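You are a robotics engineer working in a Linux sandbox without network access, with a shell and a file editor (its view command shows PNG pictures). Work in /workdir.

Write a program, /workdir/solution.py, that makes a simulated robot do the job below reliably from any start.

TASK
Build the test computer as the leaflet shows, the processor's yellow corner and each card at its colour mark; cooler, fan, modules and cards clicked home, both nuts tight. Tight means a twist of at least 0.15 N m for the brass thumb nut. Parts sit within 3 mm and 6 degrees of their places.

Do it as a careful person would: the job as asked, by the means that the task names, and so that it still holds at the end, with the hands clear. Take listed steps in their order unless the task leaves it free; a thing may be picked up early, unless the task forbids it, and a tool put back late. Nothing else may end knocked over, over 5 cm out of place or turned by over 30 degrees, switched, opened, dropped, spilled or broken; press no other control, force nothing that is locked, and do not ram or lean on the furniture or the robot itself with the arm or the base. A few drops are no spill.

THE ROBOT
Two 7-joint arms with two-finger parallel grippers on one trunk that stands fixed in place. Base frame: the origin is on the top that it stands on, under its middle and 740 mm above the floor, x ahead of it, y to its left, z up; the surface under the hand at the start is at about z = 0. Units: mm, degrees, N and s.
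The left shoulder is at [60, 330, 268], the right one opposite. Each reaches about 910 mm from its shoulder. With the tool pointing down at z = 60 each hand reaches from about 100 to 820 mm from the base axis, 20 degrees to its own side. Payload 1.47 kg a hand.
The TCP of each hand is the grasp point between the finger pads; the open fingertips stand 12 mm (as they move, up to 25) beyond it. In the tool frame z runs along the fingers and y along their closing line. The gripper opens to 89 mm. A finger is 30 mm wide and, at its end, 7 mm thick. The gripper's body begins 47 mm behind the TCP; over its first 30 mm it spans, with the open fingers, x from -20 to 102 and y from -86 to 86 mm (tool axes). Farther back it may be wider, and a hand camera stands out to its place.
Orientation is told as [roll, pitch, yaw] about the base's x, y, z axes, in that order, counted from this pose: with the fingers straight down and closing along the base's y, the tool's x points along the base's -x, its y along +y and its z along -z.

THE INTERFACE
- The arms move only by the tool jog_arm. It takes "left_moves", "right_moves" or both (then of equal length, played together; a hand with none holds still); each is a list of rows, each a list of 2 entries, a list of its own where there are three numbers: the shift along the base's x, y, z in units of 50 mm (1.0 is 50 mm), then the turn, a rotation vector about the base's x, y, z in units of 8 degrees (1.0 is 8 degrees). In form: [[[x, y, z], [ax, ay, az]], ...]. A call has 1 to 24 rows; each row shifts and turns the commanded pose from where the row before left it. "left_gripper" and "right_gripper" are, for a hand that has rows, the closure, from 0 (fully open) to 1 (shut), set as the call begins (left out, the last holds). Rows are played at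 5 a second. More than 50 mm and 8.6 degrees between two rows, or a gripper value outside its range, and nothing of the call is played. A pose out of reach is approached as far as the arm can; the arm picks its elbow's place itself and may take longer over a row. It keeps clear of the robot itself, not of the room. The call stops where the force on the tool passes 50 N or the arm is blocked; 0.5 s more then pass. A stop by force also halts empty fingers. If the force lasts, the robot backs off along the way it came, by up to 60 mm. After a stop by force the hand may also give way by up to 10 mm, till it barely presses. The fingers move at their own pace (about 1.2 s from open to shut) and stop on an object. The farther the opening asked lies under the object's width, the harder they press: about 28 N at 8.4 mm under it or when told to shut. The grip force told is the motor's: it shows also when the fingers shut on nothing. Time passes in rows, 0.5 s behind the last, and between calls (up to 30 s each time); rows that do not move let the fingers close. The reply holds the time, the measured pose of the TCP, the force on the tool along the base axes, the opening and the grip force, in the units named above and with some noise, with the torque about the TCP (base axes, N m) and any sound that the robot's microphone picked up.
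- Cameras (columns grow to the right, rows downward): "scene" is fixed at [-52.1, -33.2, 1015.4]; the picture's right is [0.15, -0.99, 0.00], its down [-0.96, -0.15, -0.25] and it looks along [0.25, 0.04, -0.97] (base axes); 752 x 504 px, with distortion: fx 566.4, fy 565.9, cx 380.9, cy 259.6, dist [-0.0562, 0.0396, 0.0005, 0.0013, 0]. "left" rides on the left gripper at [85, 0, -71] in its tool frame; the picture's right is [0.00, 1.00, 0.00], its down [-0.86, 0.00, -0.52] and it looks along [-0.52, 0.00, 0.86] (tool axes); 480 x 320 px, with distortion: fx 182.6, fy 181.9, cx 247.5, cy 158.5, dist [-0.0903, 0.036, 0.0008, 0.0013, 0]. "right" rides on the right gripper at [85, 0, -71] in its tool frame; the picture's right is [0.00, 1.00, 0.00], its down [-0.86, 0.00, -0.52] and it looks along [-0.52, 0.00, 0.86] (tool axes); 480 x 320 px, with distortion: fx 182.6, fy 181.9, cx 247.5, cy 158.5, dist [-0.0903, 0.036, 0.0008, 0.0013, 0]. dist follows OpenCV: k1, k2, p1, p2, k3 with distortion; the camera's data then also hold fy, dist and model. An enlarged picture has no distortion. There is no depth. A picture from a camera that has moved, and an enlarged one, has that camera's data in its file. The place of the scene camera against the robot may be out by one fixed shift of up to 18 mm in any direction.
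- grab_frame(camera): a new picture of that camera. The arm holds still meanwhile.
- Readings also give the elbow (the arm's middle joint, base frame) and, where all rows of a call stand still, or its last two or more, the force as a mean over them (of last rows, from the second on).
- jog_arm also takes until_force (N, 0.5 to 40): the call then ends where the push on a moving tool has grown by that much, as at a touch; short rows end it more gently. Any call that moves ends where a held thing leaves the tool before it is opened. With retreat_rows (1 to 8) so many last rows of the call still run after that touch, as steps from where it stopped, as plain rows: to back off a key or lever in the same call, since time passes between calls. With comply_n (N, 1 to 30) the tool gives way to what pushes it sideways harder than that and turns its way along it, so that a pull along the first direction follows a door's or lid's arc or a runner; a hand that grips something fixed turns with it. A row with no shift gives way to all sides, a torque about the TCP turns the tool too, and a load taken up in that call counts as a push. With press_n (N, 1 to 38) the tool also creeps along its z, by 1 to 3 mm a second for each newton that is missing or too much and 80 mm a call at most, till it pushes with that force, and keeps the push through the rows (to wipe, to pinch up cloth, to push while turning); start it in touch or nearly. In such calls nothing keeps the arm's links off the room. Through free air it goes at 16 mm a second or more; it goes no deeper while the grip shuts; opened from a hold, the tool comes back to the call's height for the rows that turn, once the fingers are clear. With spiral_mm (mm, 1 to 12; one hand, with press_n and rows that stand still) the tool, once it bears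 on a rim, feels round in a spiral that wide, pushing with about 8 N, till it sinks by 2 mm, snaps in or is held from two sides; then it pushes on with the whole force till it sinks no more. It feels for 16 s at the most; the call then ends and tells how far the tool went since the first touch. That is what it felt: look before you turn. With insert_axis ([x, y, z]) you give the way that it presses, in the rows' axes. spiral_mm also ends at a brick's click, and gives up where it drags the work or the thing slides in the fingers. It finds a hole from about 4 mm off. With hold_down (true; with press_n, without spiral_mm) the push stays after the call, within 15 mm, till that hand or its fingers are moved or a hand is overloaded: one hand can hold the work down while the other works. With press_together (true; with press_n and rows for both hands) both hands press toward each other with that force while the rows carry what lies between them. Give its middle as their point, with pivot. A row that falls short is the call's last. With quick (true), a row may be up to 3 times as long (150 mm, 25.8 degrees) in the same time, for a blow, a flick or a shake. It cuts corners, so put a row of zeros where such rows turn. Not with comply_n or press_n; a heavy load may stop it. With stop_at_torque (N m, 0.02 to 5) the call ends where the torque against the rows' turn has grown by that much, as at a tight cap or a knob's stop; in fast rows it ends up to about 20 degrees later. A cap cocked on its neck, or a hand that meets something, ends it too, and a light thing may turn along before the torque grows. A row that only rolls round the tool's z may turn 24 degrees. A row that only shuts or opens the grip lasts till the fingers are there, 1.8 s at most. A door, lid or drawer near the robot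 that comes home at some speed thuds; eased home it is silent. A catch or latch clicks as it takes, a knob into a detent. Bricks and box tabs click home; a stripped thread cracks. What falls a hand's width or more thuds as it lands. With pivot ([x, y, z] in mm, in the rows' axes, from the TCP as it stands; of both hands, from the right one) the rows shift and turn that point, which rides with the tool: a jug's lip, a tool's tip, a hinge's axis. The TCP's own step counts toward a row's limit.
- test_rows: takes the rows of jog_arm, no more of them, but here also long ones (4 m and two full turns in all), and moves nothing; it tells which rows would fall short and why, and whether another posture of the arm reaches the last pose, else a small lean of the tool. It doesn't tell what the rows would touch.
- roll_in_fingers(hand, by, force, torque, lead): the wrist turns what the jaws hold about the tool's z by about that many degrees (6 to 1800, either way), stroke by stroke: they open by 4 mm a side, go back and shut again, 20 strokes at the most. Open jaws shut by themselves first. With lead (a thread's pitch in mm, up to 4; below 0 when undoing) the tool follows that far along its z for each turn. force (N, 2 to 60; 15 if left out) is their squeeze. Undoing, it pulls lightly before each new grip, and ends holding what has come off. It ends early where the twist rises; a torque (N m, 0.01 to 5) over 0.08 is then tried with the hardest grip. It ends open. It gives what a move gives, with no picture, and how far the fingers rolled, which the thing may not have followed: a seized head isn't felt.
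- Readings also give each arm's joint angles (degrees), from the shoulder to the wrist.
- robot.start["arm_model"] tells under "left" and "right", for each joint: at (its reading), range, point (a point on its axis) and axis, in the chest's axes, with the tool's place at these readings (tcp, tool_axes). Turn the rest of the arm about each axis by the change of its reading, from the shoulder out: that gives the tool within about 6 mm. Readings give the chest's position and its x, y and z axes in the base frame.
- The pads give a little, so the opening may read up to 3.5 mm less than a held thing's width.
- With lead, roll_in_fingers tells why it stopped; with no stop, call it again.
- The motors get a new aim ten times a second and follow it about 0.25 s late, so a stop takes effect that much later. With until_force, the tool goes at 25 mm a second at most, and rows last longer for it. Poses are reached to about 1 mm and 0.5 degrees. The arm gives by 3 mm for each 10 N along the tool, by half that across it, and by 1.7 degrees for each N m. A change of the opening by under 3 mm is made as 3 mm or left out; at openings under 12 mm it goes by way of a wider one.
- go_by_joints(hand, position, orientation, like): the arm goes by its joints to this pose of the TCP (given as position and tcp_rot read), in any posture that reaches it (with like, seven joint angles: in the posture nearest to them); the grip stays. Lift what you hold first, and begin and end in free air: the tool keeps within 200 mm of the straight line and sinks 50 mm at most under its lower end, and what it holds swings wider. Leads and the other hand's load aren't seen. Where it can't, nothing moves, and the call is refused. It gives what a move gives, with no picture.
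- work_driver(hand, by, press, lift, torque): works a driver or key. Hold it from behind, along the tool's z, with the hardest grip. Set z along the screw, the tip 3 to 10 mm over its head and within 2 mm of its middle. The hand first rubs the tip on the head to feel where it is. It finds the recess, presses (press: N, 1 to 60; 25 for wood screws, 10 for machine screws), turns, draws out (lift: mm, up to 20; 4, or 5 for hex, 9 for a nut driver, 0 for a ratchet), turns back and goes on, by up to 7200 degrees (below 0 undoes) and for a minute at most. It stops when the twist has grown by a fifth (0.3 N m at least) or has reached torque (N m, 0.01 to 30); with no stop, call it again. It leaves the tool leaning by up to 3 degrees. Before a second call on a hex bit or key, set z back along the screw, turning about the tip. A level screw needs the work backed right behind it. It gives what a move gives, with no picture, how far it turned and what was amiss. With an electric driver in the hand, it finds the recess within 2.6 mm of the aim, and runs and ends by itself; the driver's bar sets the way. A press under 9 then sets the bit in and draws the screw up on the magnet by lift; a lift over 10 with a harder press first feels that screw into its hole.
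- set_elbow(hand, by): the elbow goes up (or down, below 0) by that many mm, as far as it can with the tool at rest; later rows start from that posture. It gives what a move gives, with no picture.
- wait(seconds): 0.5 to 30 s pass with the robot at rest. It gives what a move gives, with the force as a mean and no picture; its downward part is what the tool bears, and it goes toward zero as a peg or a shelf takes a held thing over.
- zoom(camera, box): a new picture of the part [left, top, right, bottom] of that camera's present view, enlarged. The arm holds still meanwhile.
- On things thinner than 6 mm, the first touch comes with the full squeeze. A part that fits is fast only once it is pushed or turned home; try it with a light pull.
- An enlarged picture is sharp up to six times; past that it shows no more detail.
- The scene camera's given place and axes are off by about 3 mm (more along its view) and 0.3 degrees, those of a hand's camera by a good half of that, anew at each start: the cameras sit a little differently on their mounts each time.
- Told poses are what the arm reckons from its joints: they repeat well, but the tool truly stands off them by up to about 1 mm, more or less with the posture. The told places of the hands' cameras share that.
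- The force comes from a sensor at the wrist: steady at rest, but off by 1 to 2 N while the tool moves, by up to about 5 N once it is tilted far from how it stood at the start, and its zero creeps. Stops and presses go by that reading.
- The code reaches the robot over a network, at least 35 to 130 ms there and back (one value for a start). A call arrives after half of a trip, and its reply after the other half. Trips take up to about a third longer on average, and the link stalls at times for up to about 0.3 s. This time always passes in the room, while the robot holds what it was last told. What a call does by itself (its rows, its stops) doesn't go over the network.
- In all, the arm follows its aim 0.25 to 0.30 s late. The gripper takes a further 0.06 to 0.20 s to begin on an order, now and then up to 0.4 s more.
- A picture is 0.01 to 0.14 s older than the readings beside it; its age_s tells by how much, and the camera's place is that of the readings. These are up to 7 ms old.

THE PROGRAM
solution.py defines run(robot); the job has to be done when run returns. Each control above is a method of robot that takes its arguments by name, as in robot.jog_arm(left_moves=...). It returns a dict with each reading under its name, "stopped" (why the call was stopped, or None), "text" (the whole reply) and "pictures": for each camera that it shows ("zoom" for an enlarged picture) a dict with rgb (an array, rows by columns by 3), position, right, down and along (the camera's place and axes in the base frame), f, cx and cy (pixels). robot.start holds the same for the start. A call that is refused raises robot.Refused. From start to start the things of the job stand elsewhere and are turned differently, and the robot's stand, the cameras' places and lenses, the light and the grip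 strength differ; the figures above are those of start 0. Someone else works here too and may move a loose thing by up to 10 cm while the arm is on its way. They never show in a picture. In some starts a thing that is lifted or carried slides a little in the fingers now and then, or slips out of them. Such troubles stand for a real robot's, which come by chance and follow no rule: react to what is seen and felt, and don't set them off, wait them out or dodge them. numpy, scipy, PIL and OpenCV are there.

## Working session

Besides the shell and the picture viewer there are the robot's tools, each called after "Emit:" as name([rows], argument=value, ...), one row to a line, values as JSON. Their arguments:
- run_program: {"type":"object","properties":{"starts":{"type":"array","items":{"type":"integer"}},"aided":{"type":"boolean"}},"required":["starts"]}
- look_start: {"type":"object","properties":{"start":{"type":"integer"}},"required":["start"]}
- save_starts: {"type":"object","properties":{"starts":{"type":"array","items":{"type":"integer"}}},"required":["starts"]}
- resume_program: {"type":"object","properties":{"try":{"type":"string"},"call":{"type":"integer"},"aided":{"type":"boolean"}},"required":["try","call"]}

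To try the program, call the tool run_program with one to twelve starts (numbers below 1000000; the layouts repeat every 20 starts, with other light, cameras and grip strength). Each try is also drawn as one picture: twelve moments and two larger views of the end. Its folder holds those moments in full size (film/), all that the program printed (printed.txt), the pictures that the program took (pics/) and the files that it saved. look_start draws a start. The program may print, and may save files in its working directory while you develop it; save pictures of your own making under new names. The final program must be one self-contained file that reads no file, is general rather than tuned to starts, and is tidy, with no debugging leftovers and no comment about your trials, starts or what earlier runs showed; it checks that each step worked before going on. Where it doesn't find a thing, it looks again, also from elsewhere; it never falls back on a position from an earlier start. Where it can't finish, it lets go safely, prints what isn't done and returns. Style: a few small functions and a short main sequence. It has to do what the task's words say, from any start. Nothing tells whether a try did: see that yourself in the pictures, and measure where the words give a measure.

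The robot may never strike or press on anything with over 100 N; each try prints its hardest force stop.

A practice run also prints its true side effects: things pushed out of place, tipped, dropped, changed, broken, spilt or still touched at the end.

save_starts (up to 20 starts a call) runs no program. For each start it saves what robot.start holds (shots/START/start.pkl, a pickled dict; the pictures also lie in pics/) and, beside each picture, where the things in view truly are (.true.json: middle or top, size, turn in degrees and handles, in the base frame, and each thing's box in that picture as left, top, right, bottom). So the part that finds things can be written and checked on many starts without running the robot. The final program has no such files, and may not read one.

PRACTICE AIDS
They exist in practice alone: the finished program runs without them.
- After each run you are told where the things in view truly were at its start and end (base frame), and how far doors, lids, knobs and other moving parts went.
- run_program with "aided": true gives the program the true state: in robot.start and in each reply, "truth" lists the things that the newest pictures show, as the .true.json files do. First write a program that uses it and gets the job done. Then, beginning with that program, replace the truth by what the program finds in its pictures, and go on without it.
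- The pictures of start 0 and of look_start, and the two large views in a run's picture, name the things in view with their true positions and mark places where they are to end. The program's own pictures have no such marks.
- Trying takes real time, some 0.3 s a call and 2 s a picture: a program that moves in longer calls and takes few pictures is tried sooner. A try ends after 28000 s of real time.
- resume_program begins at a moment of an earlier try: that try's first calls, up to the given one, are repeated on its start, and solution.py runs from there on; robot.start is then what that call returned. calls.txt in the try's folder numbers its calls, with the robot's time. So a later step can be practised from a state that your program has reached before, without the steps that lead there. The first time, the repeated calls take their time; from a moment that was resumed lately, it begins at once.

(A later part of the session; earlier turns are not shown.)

View /workdir/v/a.png

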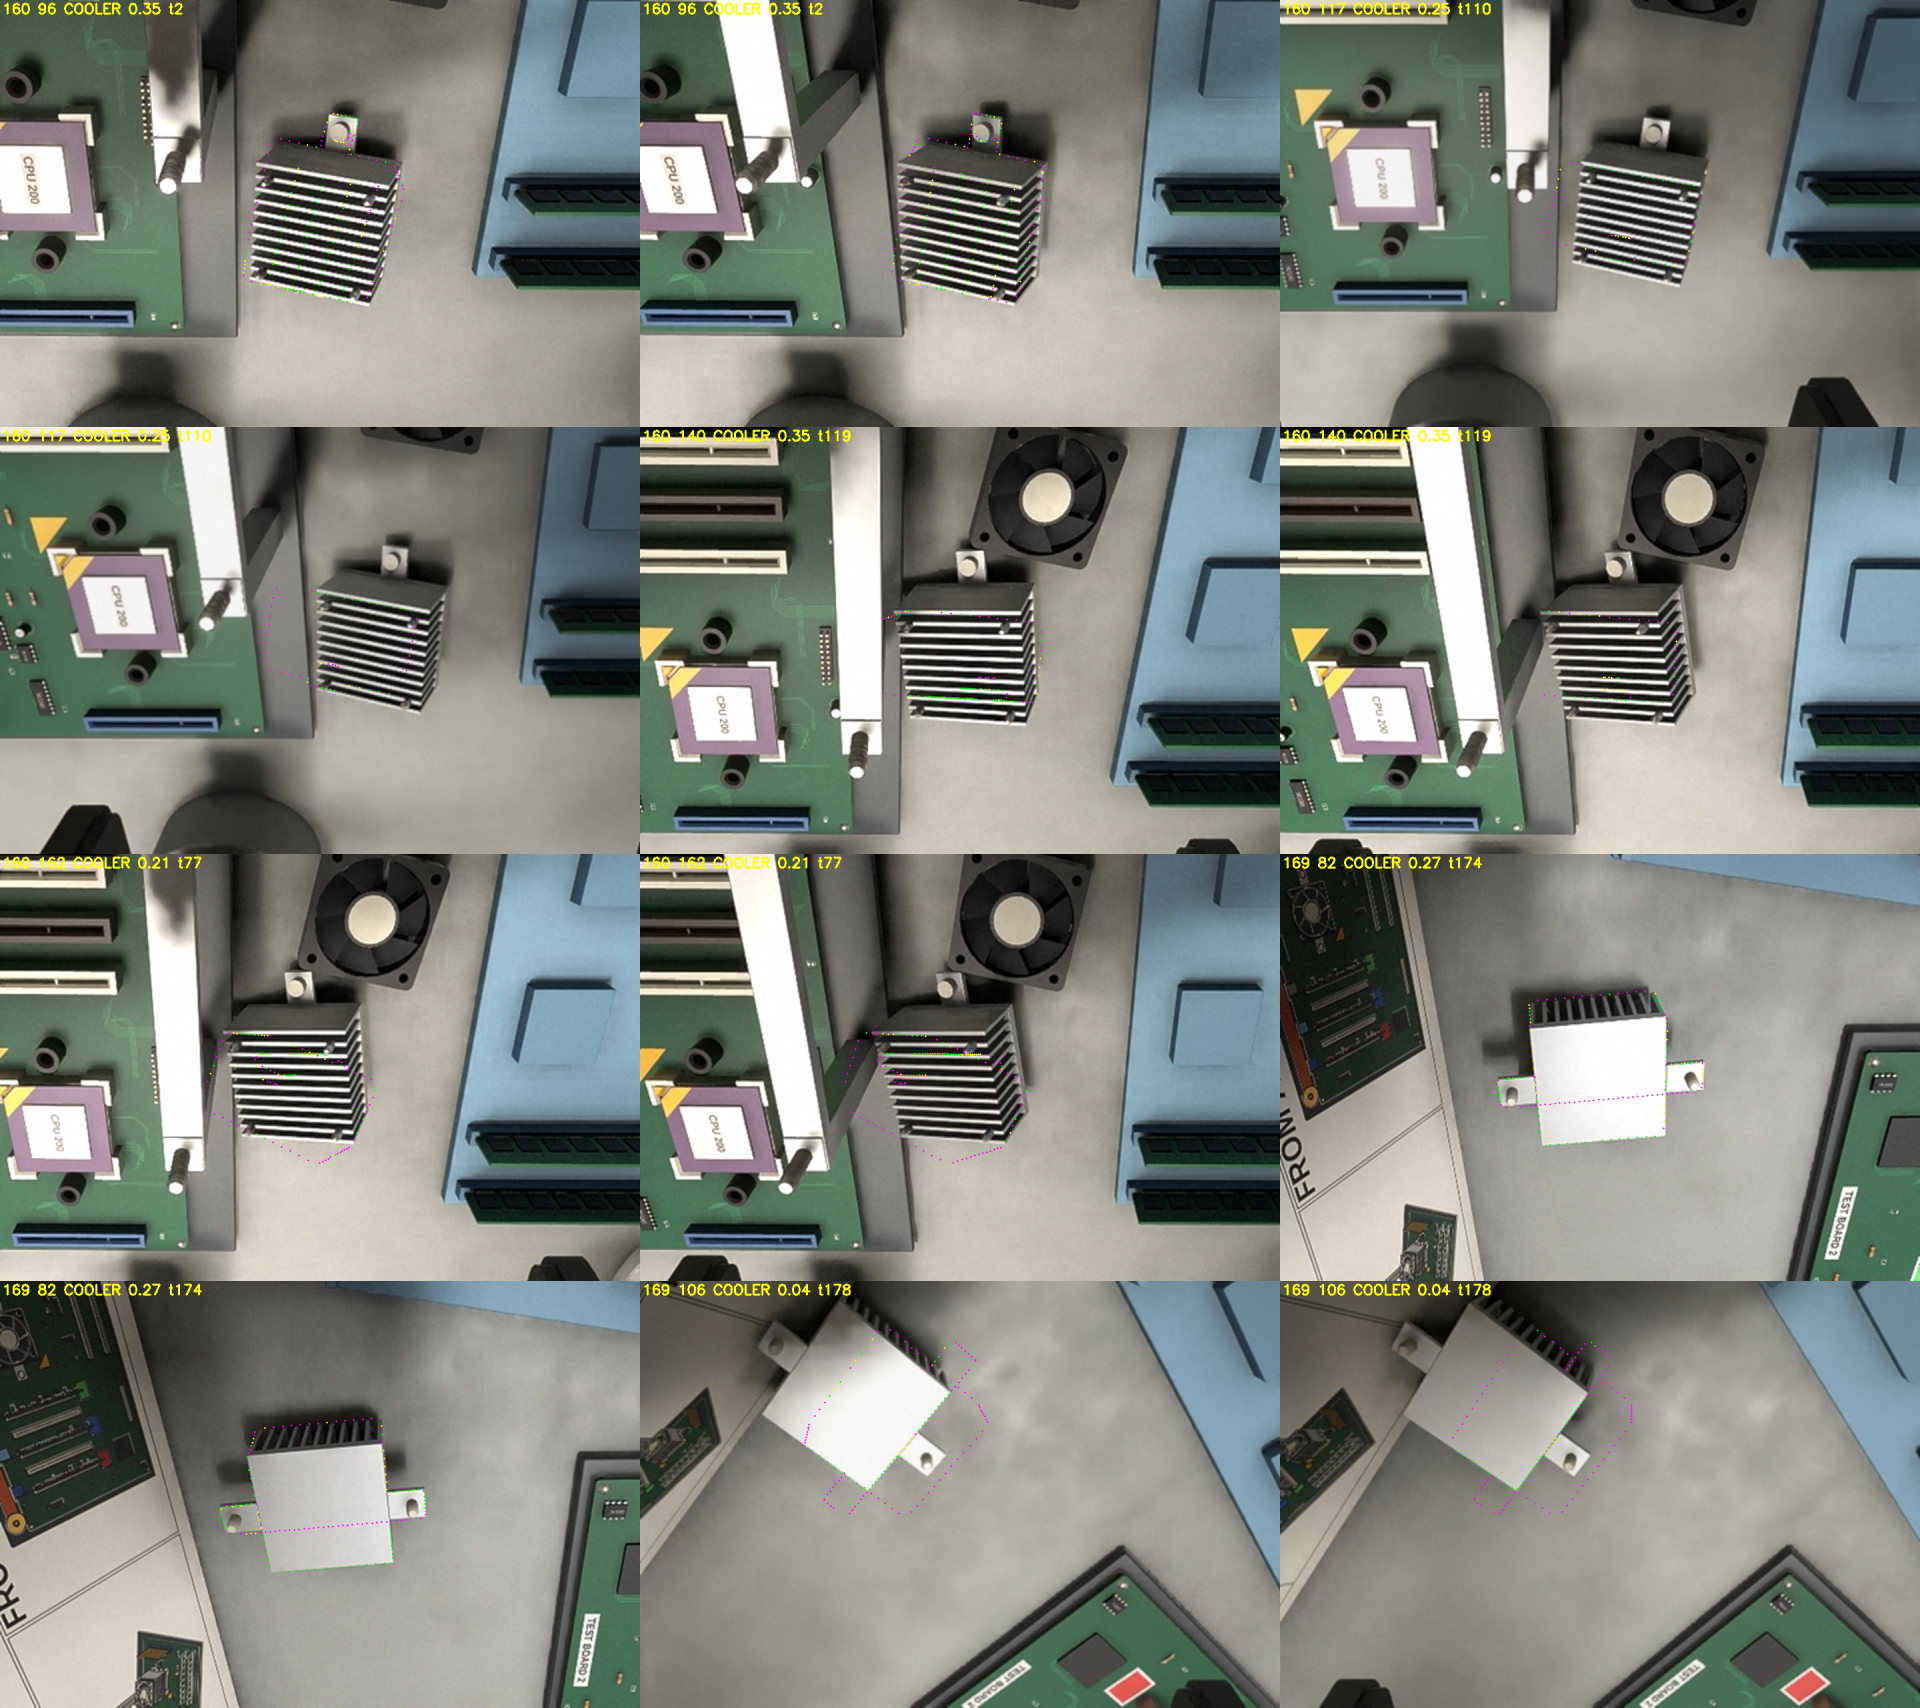

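```bash
cd /workdir; ls; ls src dev | head -80; wc -l src/*
```

```text
dev
pics
runs
shots
solution.py
src
start0
tools.py
v
dev:
all14.pkl
all14b.pkl
armviz.py
armviz2.py
armviz3.py
armviz4.py
b2.py
b3.py
b4.py
b5.py
b6.py
ba.py
bench.pkl
bench.py
build.py
c1.py
c2.py
c3.py
ch14.pkl
chip14.pkl
d1.py
d2.py
d3.py
d4.py
d5.py
d6.py
dims.py
dv.py
ed.py
exp1.py
exp2.py
exp3.py
exp4.py
f1.py
f2.py
g0.py
g1.py
g2.py
g3.py
g4.py
h1.py
k1.py
k2.py
k3.py
kin.py
l.sh
log.py
m1.py
m10.py
m11.py
m2.py
m3.py
m4.py
m5.py
m6.py
m7.py
m8.py
m9.py
meas.py
mkbench.py
mock.py
ms.py
n1.py
n2.py
n3.py
old_h_skills.txt
p1.py
p2.py
pq.sh
pr.sh
pt.sh
pz.py
q1.py
q2.py
q3.py
q4.py
q5.py
q6.py
q7.py
   114 src/a_geometry.py
   166 src/b_shapes.py
   140 src/c_arm.py
   221 src/d_vision.py
   264 src/e_motion.py
   179 src/f_room.py
   325 src/g_finding.py
   293 src/h_taking.py
   202 src/i_fitting.py
    77 src/j_main.py
  1981 total
```

```bash
cd /workdir; cat src/a_geometry* src/b_shapes*
```

```text
"""Builds the test computer in the leaflet's order. Lengths are in mm, angles in degrees."""
import itertools
from collections import namedtuple
from dataclasses import dataclass
from functools import cache
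from operator import itemgetter

import cv2
import numpy as np
from scipy.linalg import eigh
from scipy.ndimage import gaussian_filter, gaussian_filter1d
from scipy.spatial.transform import Rotation


class Trouble(Exception):
    """A step did not work."""


# ---------------------------------------------------------------- geometry

def frame(place=(0, 0, 0), turn=(0, 0, 0)):
    """A 4x4 pose from a position and a rotation vector."""
    pose = np.eye(4)
    pose[:3, :3] = Rotation.from_rotvec(np.array(turn, float), degrees=True).as_matrix()
    pose[:3, 3] = place
    return pose


def upright(x, y, z, yaw=0):
    return frame((x, y, z), (0, 0, yaw))


def raised(pose, height):
    return frame((0, 0, height)) @ pose


def backed(tool, distance):
    """The tool drawn back, as nearly upward as the plane of its pads allows."""
    return frame(distance * unit(UP - tool[2, 1] * tool[:3, 1])) @ tool


def apply(pose, points):
    return np.asarray(points, float) @ pose[:3, :3].T + pose[:3, 3]


def turn_between(start, end):
    return Rotation.from_matrix(end[:3, :3] @ start[:3, :3].T).as_rotvec(degrees=True)


def yaw_of(pose):
    return np.degrees(np.arctan2(pose[1, 0], pose[0, 0]))


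def tilt_of(pose):
    return np.degrees(np.arccos(np.clip(pose[2, 2], -1, 1)))


def alike(first, second):
    return np.linalg.norm((first - second)[:3, 3]) < 12 and np.linalg.norm(turn_between(first, second)) < 25


def unit(vectors):
    return vectors / np.maximum(np.linalg.norm(vectors, axis=-1, keepdims=True), 1e-9)


def box(x, y, z):
    """A box from its three spans, as a row of middle and half sizes."""
    spans = np.array([x, y, z], float)
    return np.r_[spans.mean(1), np.abs(spans[:, 1] - spans[:, 0]) / 2]


def skin(boxes, step):
    """Points spread over the faces of boxes."""
    points = []
    for row in boxes:
        axes = [np.linspace(-1, 1, int(np.ceil(2 * half / step)) + 1) for half in row[3:]]
        grid = np.stack(np.meshgrid(*axes), -1).reshape(-1, 3)
        points.append(row[:3] + row[3:] * grid[np.abs(grid).max(1) == 1])
    return np.concatenate(points)


def distance_to(solids, points):
    """Signed distance from each point to the nearest of solids, a list of (pose, boxes)."""
    nearest = np.full(points.shape[:-1], 1e3)
    for pose, boxes in solids:
        out = np.abs(apply(inv(pose), points)[..., None, :] - boxes[:, :3]) - boxes[:, 3:]
        distance = np.linalg.norm(np.maximum(out, 0), axis=-1) + np.minimum(out.max(-1), 0)
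        nearest = np.minimum(nearest, distance.min(-1))
    return nearest


def near(solids, point, reach):
    """Those boxes of the solids that come within reach of the point."""
    kept = [(pose, boxes[(np.abs(apply(inv(pose), point) - boxes[:, :3]) - boxes[:, 3:]).max(1) < reach])
            for pose, boxes in solids]
    return [solid for solid in kept if len(solid[1])]


def hidden_by(solids, eye, points):
    """Which points the solids hide from an eye."""
    hidden = np.zeros(len(points), bool)
    for pose, boxes in solids:
        origin = apply(inv(pose), eye) - boxes[:, :3]
        ray = (points - eye) @ pose[:3, :3]
        ray = np.where(np.abs(ray) < 1e-9, 1e-9, ray)[:, None]
        half = np.maximum(boxes[:, 3:] - 0.3, 0.05)
        ends = np.stack([(-half - origin) / ray, (half - origin) / ray])
        enter, leave = ends.min(0).max(-1), ends.max(0).min(-1)
        hidden |= ((enter < leave) & (enter < 1) & (enter > 0)).any(1)
    return hidden


inv, by_worth, random = np.linalg.inv, itemgetter(0), np.random.default_rng(0)
UP, DOWN = np.array([0., 0, 1]), frame(turn=(0, 180, 0))    # a direction, and the tool's pose as it points down


# ---------------------------------------------------------------- shapes

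NO_FACE = np.zeros(3)


def edge(start, end, faces=(UP, NO_FACE), sign=0, pitch=3):
    """Samples of an edge: point, direction, the faces to its left and right, and +1 if the left one is brighter.

    An edge counts where just one of its two faces is turned to the camera, so one with a single face is a marking;
    the shorter that face's normal, the more squarely it has to be seen.
    """
    start, end = np.array(start, float), np.array(end, float)
    count = max(round(np.linalg.norm(end - start) / pitch), 2)
    return np.array([[*point, *unit(end - start), *faces[0], *faces[1], sign]
                     for point in np.linspace(start, end, count + 2)[1:-1]])


def rectangle(x, y, half_x, half_y):
    return np.array([(-1, -1), (1, -1), (1, 1), (-1, 1)]) * (half_x, half_y) + (x, y)


def circle(x, y, radius, sides=12):
    angles = np.arange(sides) * 2 * np.pi / sides
    return np.c_[np.cos(angles), np.sin(angles)] * radius * (1 + 4.4 / sides ** 2) + (x, y)


def marking(corners, z, sign, pitch=3):
    """The border of a flat patch that is brighter (+1) or darker (-1) than what is round it."""
    return np.concatenate([edge((*a, z), (*b, z), sign=sign, pitch=pitch)
                           for a, b in zip(corners, np.roll(corners, -1, 0))])


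def brows(corners, z, pitch=3):
    """The edges where the top of an upright prism meets its visible, darker sides."""
    return np.concatenate([edge((*a, z), (*b, z), (np.cross(unit(np.r_[b - a, 0]), UP), NO_FACE), 1, pitch)
                           for a, b in zip(corners, np.roll(corners, -1, 0))])


def outline(corners, low, high, sign=0, pitch=3, foot=True, top=True):
    """The silhouette of an upright prism: that of its top, and that of its sides and foot."""
    following = np.roll(corners, -1, 0)
    sides = np.cross(unit(np.c_[following - corners, np.zeros(len(corners))]), UP)
    edges = []
    for k, (a, b) in enumerate(zip(corners, following)):
        if top:
            edges.append(edge((*a, high), (*b, high), (UP, sides[k]), sign, pitch))
        if foot:
            edges.append(edge((*a, low), (*b, low), (sides[k], -UP), sign, pitch))
            edges.append(edge((*a, low), (*a, high), (sides[k - 1], sides[k]), sign, pitch))
    return np.concatenate(edges)


def turned(edges, pose):
    return np.c_[apply(pose, edges[:, :3]), (edges[:, 3:12].reshape(-1, 3) @ pose[:3, :3].T).reshape(-1, 9), edges[:, 12]]


def underside(corners, z, sign=0, pitch=3):
    """A marking that shows from below."""
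    return turned(marking(corners[::-1] * (1, -1), -z, sign, pitch), frame(turn=(180, 0, 0)))


def block(x, y, half_x, half_y, low, high):
    return box((x - half_x, x + half_x), (y - half_y, y + half_y), (low, high))


class Shape:
    def __init__(self, boxes, edges):
        self.boxes, self.edges = np.array(boxes), np.concatenate(edges)
        self.skin = skin(self.boxes, 8)
        self.hull = np.r_[self.skin, self.edges[:, :3]]
        self.middle = (self.skin.min(0) + self.skin.max(0)) / 2
        self.radius = np.linalg.norm(self.skin - self.middle, axis=1).max()
        self.span = max(self.radius, 33)    # a closer picture shows more than the shape knows of


SOCKET, REGULATOR_SLOT = (55.8, 25.25), (121.95, 25.25)
MEMORY_SLOTS = (69.85, -61.9), (69.85, -85.95)
CARD_SLOTS = (-95.4, 15.25), (-54.72, 15.25), (-14.05, 15.25)
CARD_SEATS = [(x, 20.75, 90.5) for x, _ in CARD_SLOTS]
POSTS = (20.3, 25.25), (91.3, 25.25)
STUDS = (-120.6, 90.7), (23.5, 90.7)
MARKS = [rectangle(x, -39.85, 11.15, 8.13) for x, _ in CARD_SLOTS]

CHASSIS = Shape(
    [block(0, 0, 142, 105, 0, 8), block(0, -10, 138, 90, 8, 15), block(*SOCKET, 22.9, 22.9, 15, 24),
     block(*REGULATOR_SLOT, 4.3, 33.7, 15, 24.2), block(-48.5, 91.2, 79.4, 6.9, 90, 96.7)]
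    + [block(*slot, 55.75, 4.2, 15, 23.1) for slot in MEMORY_SLOTS]
    + [block(x, 15.25, 4.65, 44, 15, 29) for x in np.linspace(-95.4, -14.05, 5)]
    + [block(*post, 5.5, 5.5, 15, 28.2) for post in POSTS]
    + [block(*np.add(SOCKET, 24.7 * side), *26.5 - 24.7 * abs(side), 15, 27) for side in np.r_[np.eye(2), -np.eye(2)]]
    + [block(*stud, half, half, 8, top) for stud in STUDS for half, top in ((7, 98.5), (2.2, 118))],
    [marking(mark, 14.92, 1, 4) for mark in MARKS]
    + [marking(rectangle(-45.3, -91.8, 22.1, 3.6), 14.92, 1, 5),
       marking(np.array([(19.8, -10.7), (36.2, -10.7), (19.8, 5.7)]), 14.92, 1),
       marking(rectangle(*SOCKET, 18.05, 18.05), 24, -1, 4),
       outline(rectangle(-92.5, -69.9, 13.45, 13.45), 15, 16.3, 0, 6, False),
       outline(rectangle(0, -10, 138, 90), 8, 15, 0, 12, False), outline(rectangle(0, 0, 142, 105), 0, 7.7, 0, 12),
       outline(rectangle(*REGULATOR_SLOT, 4.3, 33.7), 15, 24.25, 0, 4, False),
       outline(rectangle(-48.5, 91.2, 79.4, 6.9), 90, 96.7, 0, 6, False)]
    + [outline(rectangle(*slot, 55.75, 4.17), 15, 23.1, 0, 5, False) for slot in MEMORY_SLOTS]
    + [outline(rectangle(*slot, 4.65, 44.05), 15, 29, 1, 5, False) for slot in CARD_SLOTS])
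STUD = Shape([block(0, 0, 2, 2, -20, 0)],
             [outline(circle(0, 0, 2.95), -11, -2, 0, 1.5, top=False), marking(circle(0, 0, 2, 10), 0, 0)])


def tray(depth, rests):
    """A holder with its back wall and its rests, each given by middle, half sizes and height."""
    rests = [(0, depth - 2.7, 95, 1.7, 28)] + rests
    return Shape([block(0, 0, 95, depth, 0, 10)] + [block(*rest[:4], 10, rest[4]) for rest in rests],
                 [outline(rectangle(0, 0, 95, depth), 0, 10, 0, 6), outline(rectangle(*rests[0][:4]), 10, 28, 0, 8, False)]
                 + [brows(rectangle(*rest[:4]), rest[4], 5) for rest in rests])


CHIP_HOLDER = tray(110, [(-60, -10, 17, 17, 20), (-45, 62, 22, 22, 21), (12, -10, 15, 15, 14), (70, 58, 3.9, 34, 17.5),
                         (-35, -66, 55.5, 3.9, 16), (-35, -98, 55.5, 3.9, 16)])
CARD_HOLDER = tray(100, [(x, -14, 4.8, 44.4, 21.6) for x in (-75, -30, 15)] + [(70, y, 13, 4, 19) for y in (-48, 42)])

PROCESSOR = Shape(
    [block(0, 0, 22.5, 22.5, 0, 2.6), block(0, 0, 13.7, 13.7, 2.6, 4.6)],
    [outline(np.array([(-22.5, -15.6), (-15.6, -22.5), (22.5, -22.5), (22.5, 22.5), (-22.5, 22.5)]), 0, 2.6, 0, 3, False),
     underside(rectangle(0, 0, 22.5, 22.5), 0),
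     marking(rectangle(0, 0, 13.7, 13.7), 4.6, 1, 2.5), edge((-6.4, -22.5, 2.6), (-22.5, -6.4, 2.6), sign=1, pitch=1.5)])
COOLER = Shape(
    [block(0, 0, 25.8, 26, 0, 5), block(0, 0, 40.5, 5.75, 0, 3.4)] + [block(x, 0, 0.78, 26, 5, 30) for x in range(-25, 26, 5)]
    + [block(x, 0, 2.4, 2.4, -9, 7.6) for x in (-35.5, 35.5)]
    + [block(*pin, 1, 1, 30, 37) for pin in rectangle(0, 0, 20, 20)],
    [edge((x + 0.78 * k, -26 * k, 30), (x + 0.78 * k, 26 * k, 30), sign=1, pitch=12)
     for x in range(-25, 26, 5) for k in (-1, 1)]
    + [outline(rectangle(0, 0, 25.8, 26), 0, 30, 0, 4), outline(rectangle(0, 0, 40.5, 5.75), 0, 3.4, 0, 2)]
    + [outline(circle(x, 0, 3.5, 8), 3.4, 7.6, 0, 3, False) for x in (-35.5, 35.5)])
FAN = Shape(
    [block(0, 0, 25, 25, 0, 12)],
    [outline(np.array([(-22, -25), (22, -25), (25, -22), (25, 22), (22, 25), (-22, 25), (-25, 22), (-25, -22)]),
             0.9, 12, -1), marking(circle(0, 0, 9.55, 20), 12, 1)])


def board(half, height, tongue, notch, foot, boxes, chips=(), bracket=()):
    """A circuit board that runs along y and hangs from its top edge, with a notched, gilt tongue between two y."""
    first, last = tongue
    corners = np.array([(half, 0), (-half, 0), (-half, -height), (first, -height), (first, -foot), (notch - 2, -foot),
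                        (notch - 2, -height), (notch + 2, -height), (notch + 2, -foot), (last, -foot),
                        (last, -height), (half, -height)])
    gilt = [edge(*((y, -height - 0.2, 0.8 * side) for y in tongue[::-side]), (side * UP, NO_FACE), 1, 2) for side in (-1, 1)]
    dark = [edge((*a, 1.8 * side), (*b, 1.8 * side), (0.35 * side * UP, NO_FACE), 0, 4)
            for chip in chips for a, b in zip(chip, np.roll(chip, -1, 0)) for side in (-1, 1)]
    flat = np.concatenate([outline(corners, -0.8, 0.8, 0, 2), *gilt, *dark])
    return Shape([block(0, 0, 0.8, half, -height, 0), box((-0.8, 0.8), tongue, (-foot, -height)), *boxes],
                 [turned(flat, frame(turn=np.full(3, 120 / 3 ** 0.5))), *bracket])


REGULATOR = board(33, 36.4, (-30, 30), 14.5, 42, [block(-5, 0, 4.2, 30, -33, -17)])
MEMORY = board(54, 25, (-52, 52), 0, 31, [block(0, 0, 1.8, 50, -22.6, -10.6)],
               chips=[rectangle(y, -16.6, 4.8, 6) for y in np.linspace(-44.8, 44.8, 8)])
CARD = board(60, 62, (-45.5, 34), 13.7, 70,
             [block(5, 0, 4, 58, -60, -20), block(6.7, 60.7, 9, 0.5, -62, 6.5), block(6.7, 66.3, 9, 6, 5.5, 6.5)],
             bracket=[marking(rectangle(6.7, 66.3, 9, 6), 6.5, 0, 2),
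                      outline(rectangle(6.7, 60.7, 9, 0.5), -62, 5, top=False)])
BAR = Shape(
    [block(0, 0, 81, 7, 0, 8)],
    [outline(rectangle(0, 0, 81, 7), 0, 8, 0, 4)] + [marking(circle(x, 0, 3.75, 10), 8, 0) for x in (-72, 72)])
NUT = Shape(
    [block(0, 0, 10.4, 6, 5, 15), block(0, 0, 6, 10.4, 5, 15), block(0, 0, 4.9, 4.9, 0, 5)],
    [outline(circle(0, 0, 11.7, 24), 5.6, 14.6), outline(circle(0, 0, 7), 0, 4, top=False),
     marking(circle(0, 0, 3.25), 15, -1), underside(circle(0, 0, 3.25), 0, -1), underside(circle(0, 0, 7), 0)])
```

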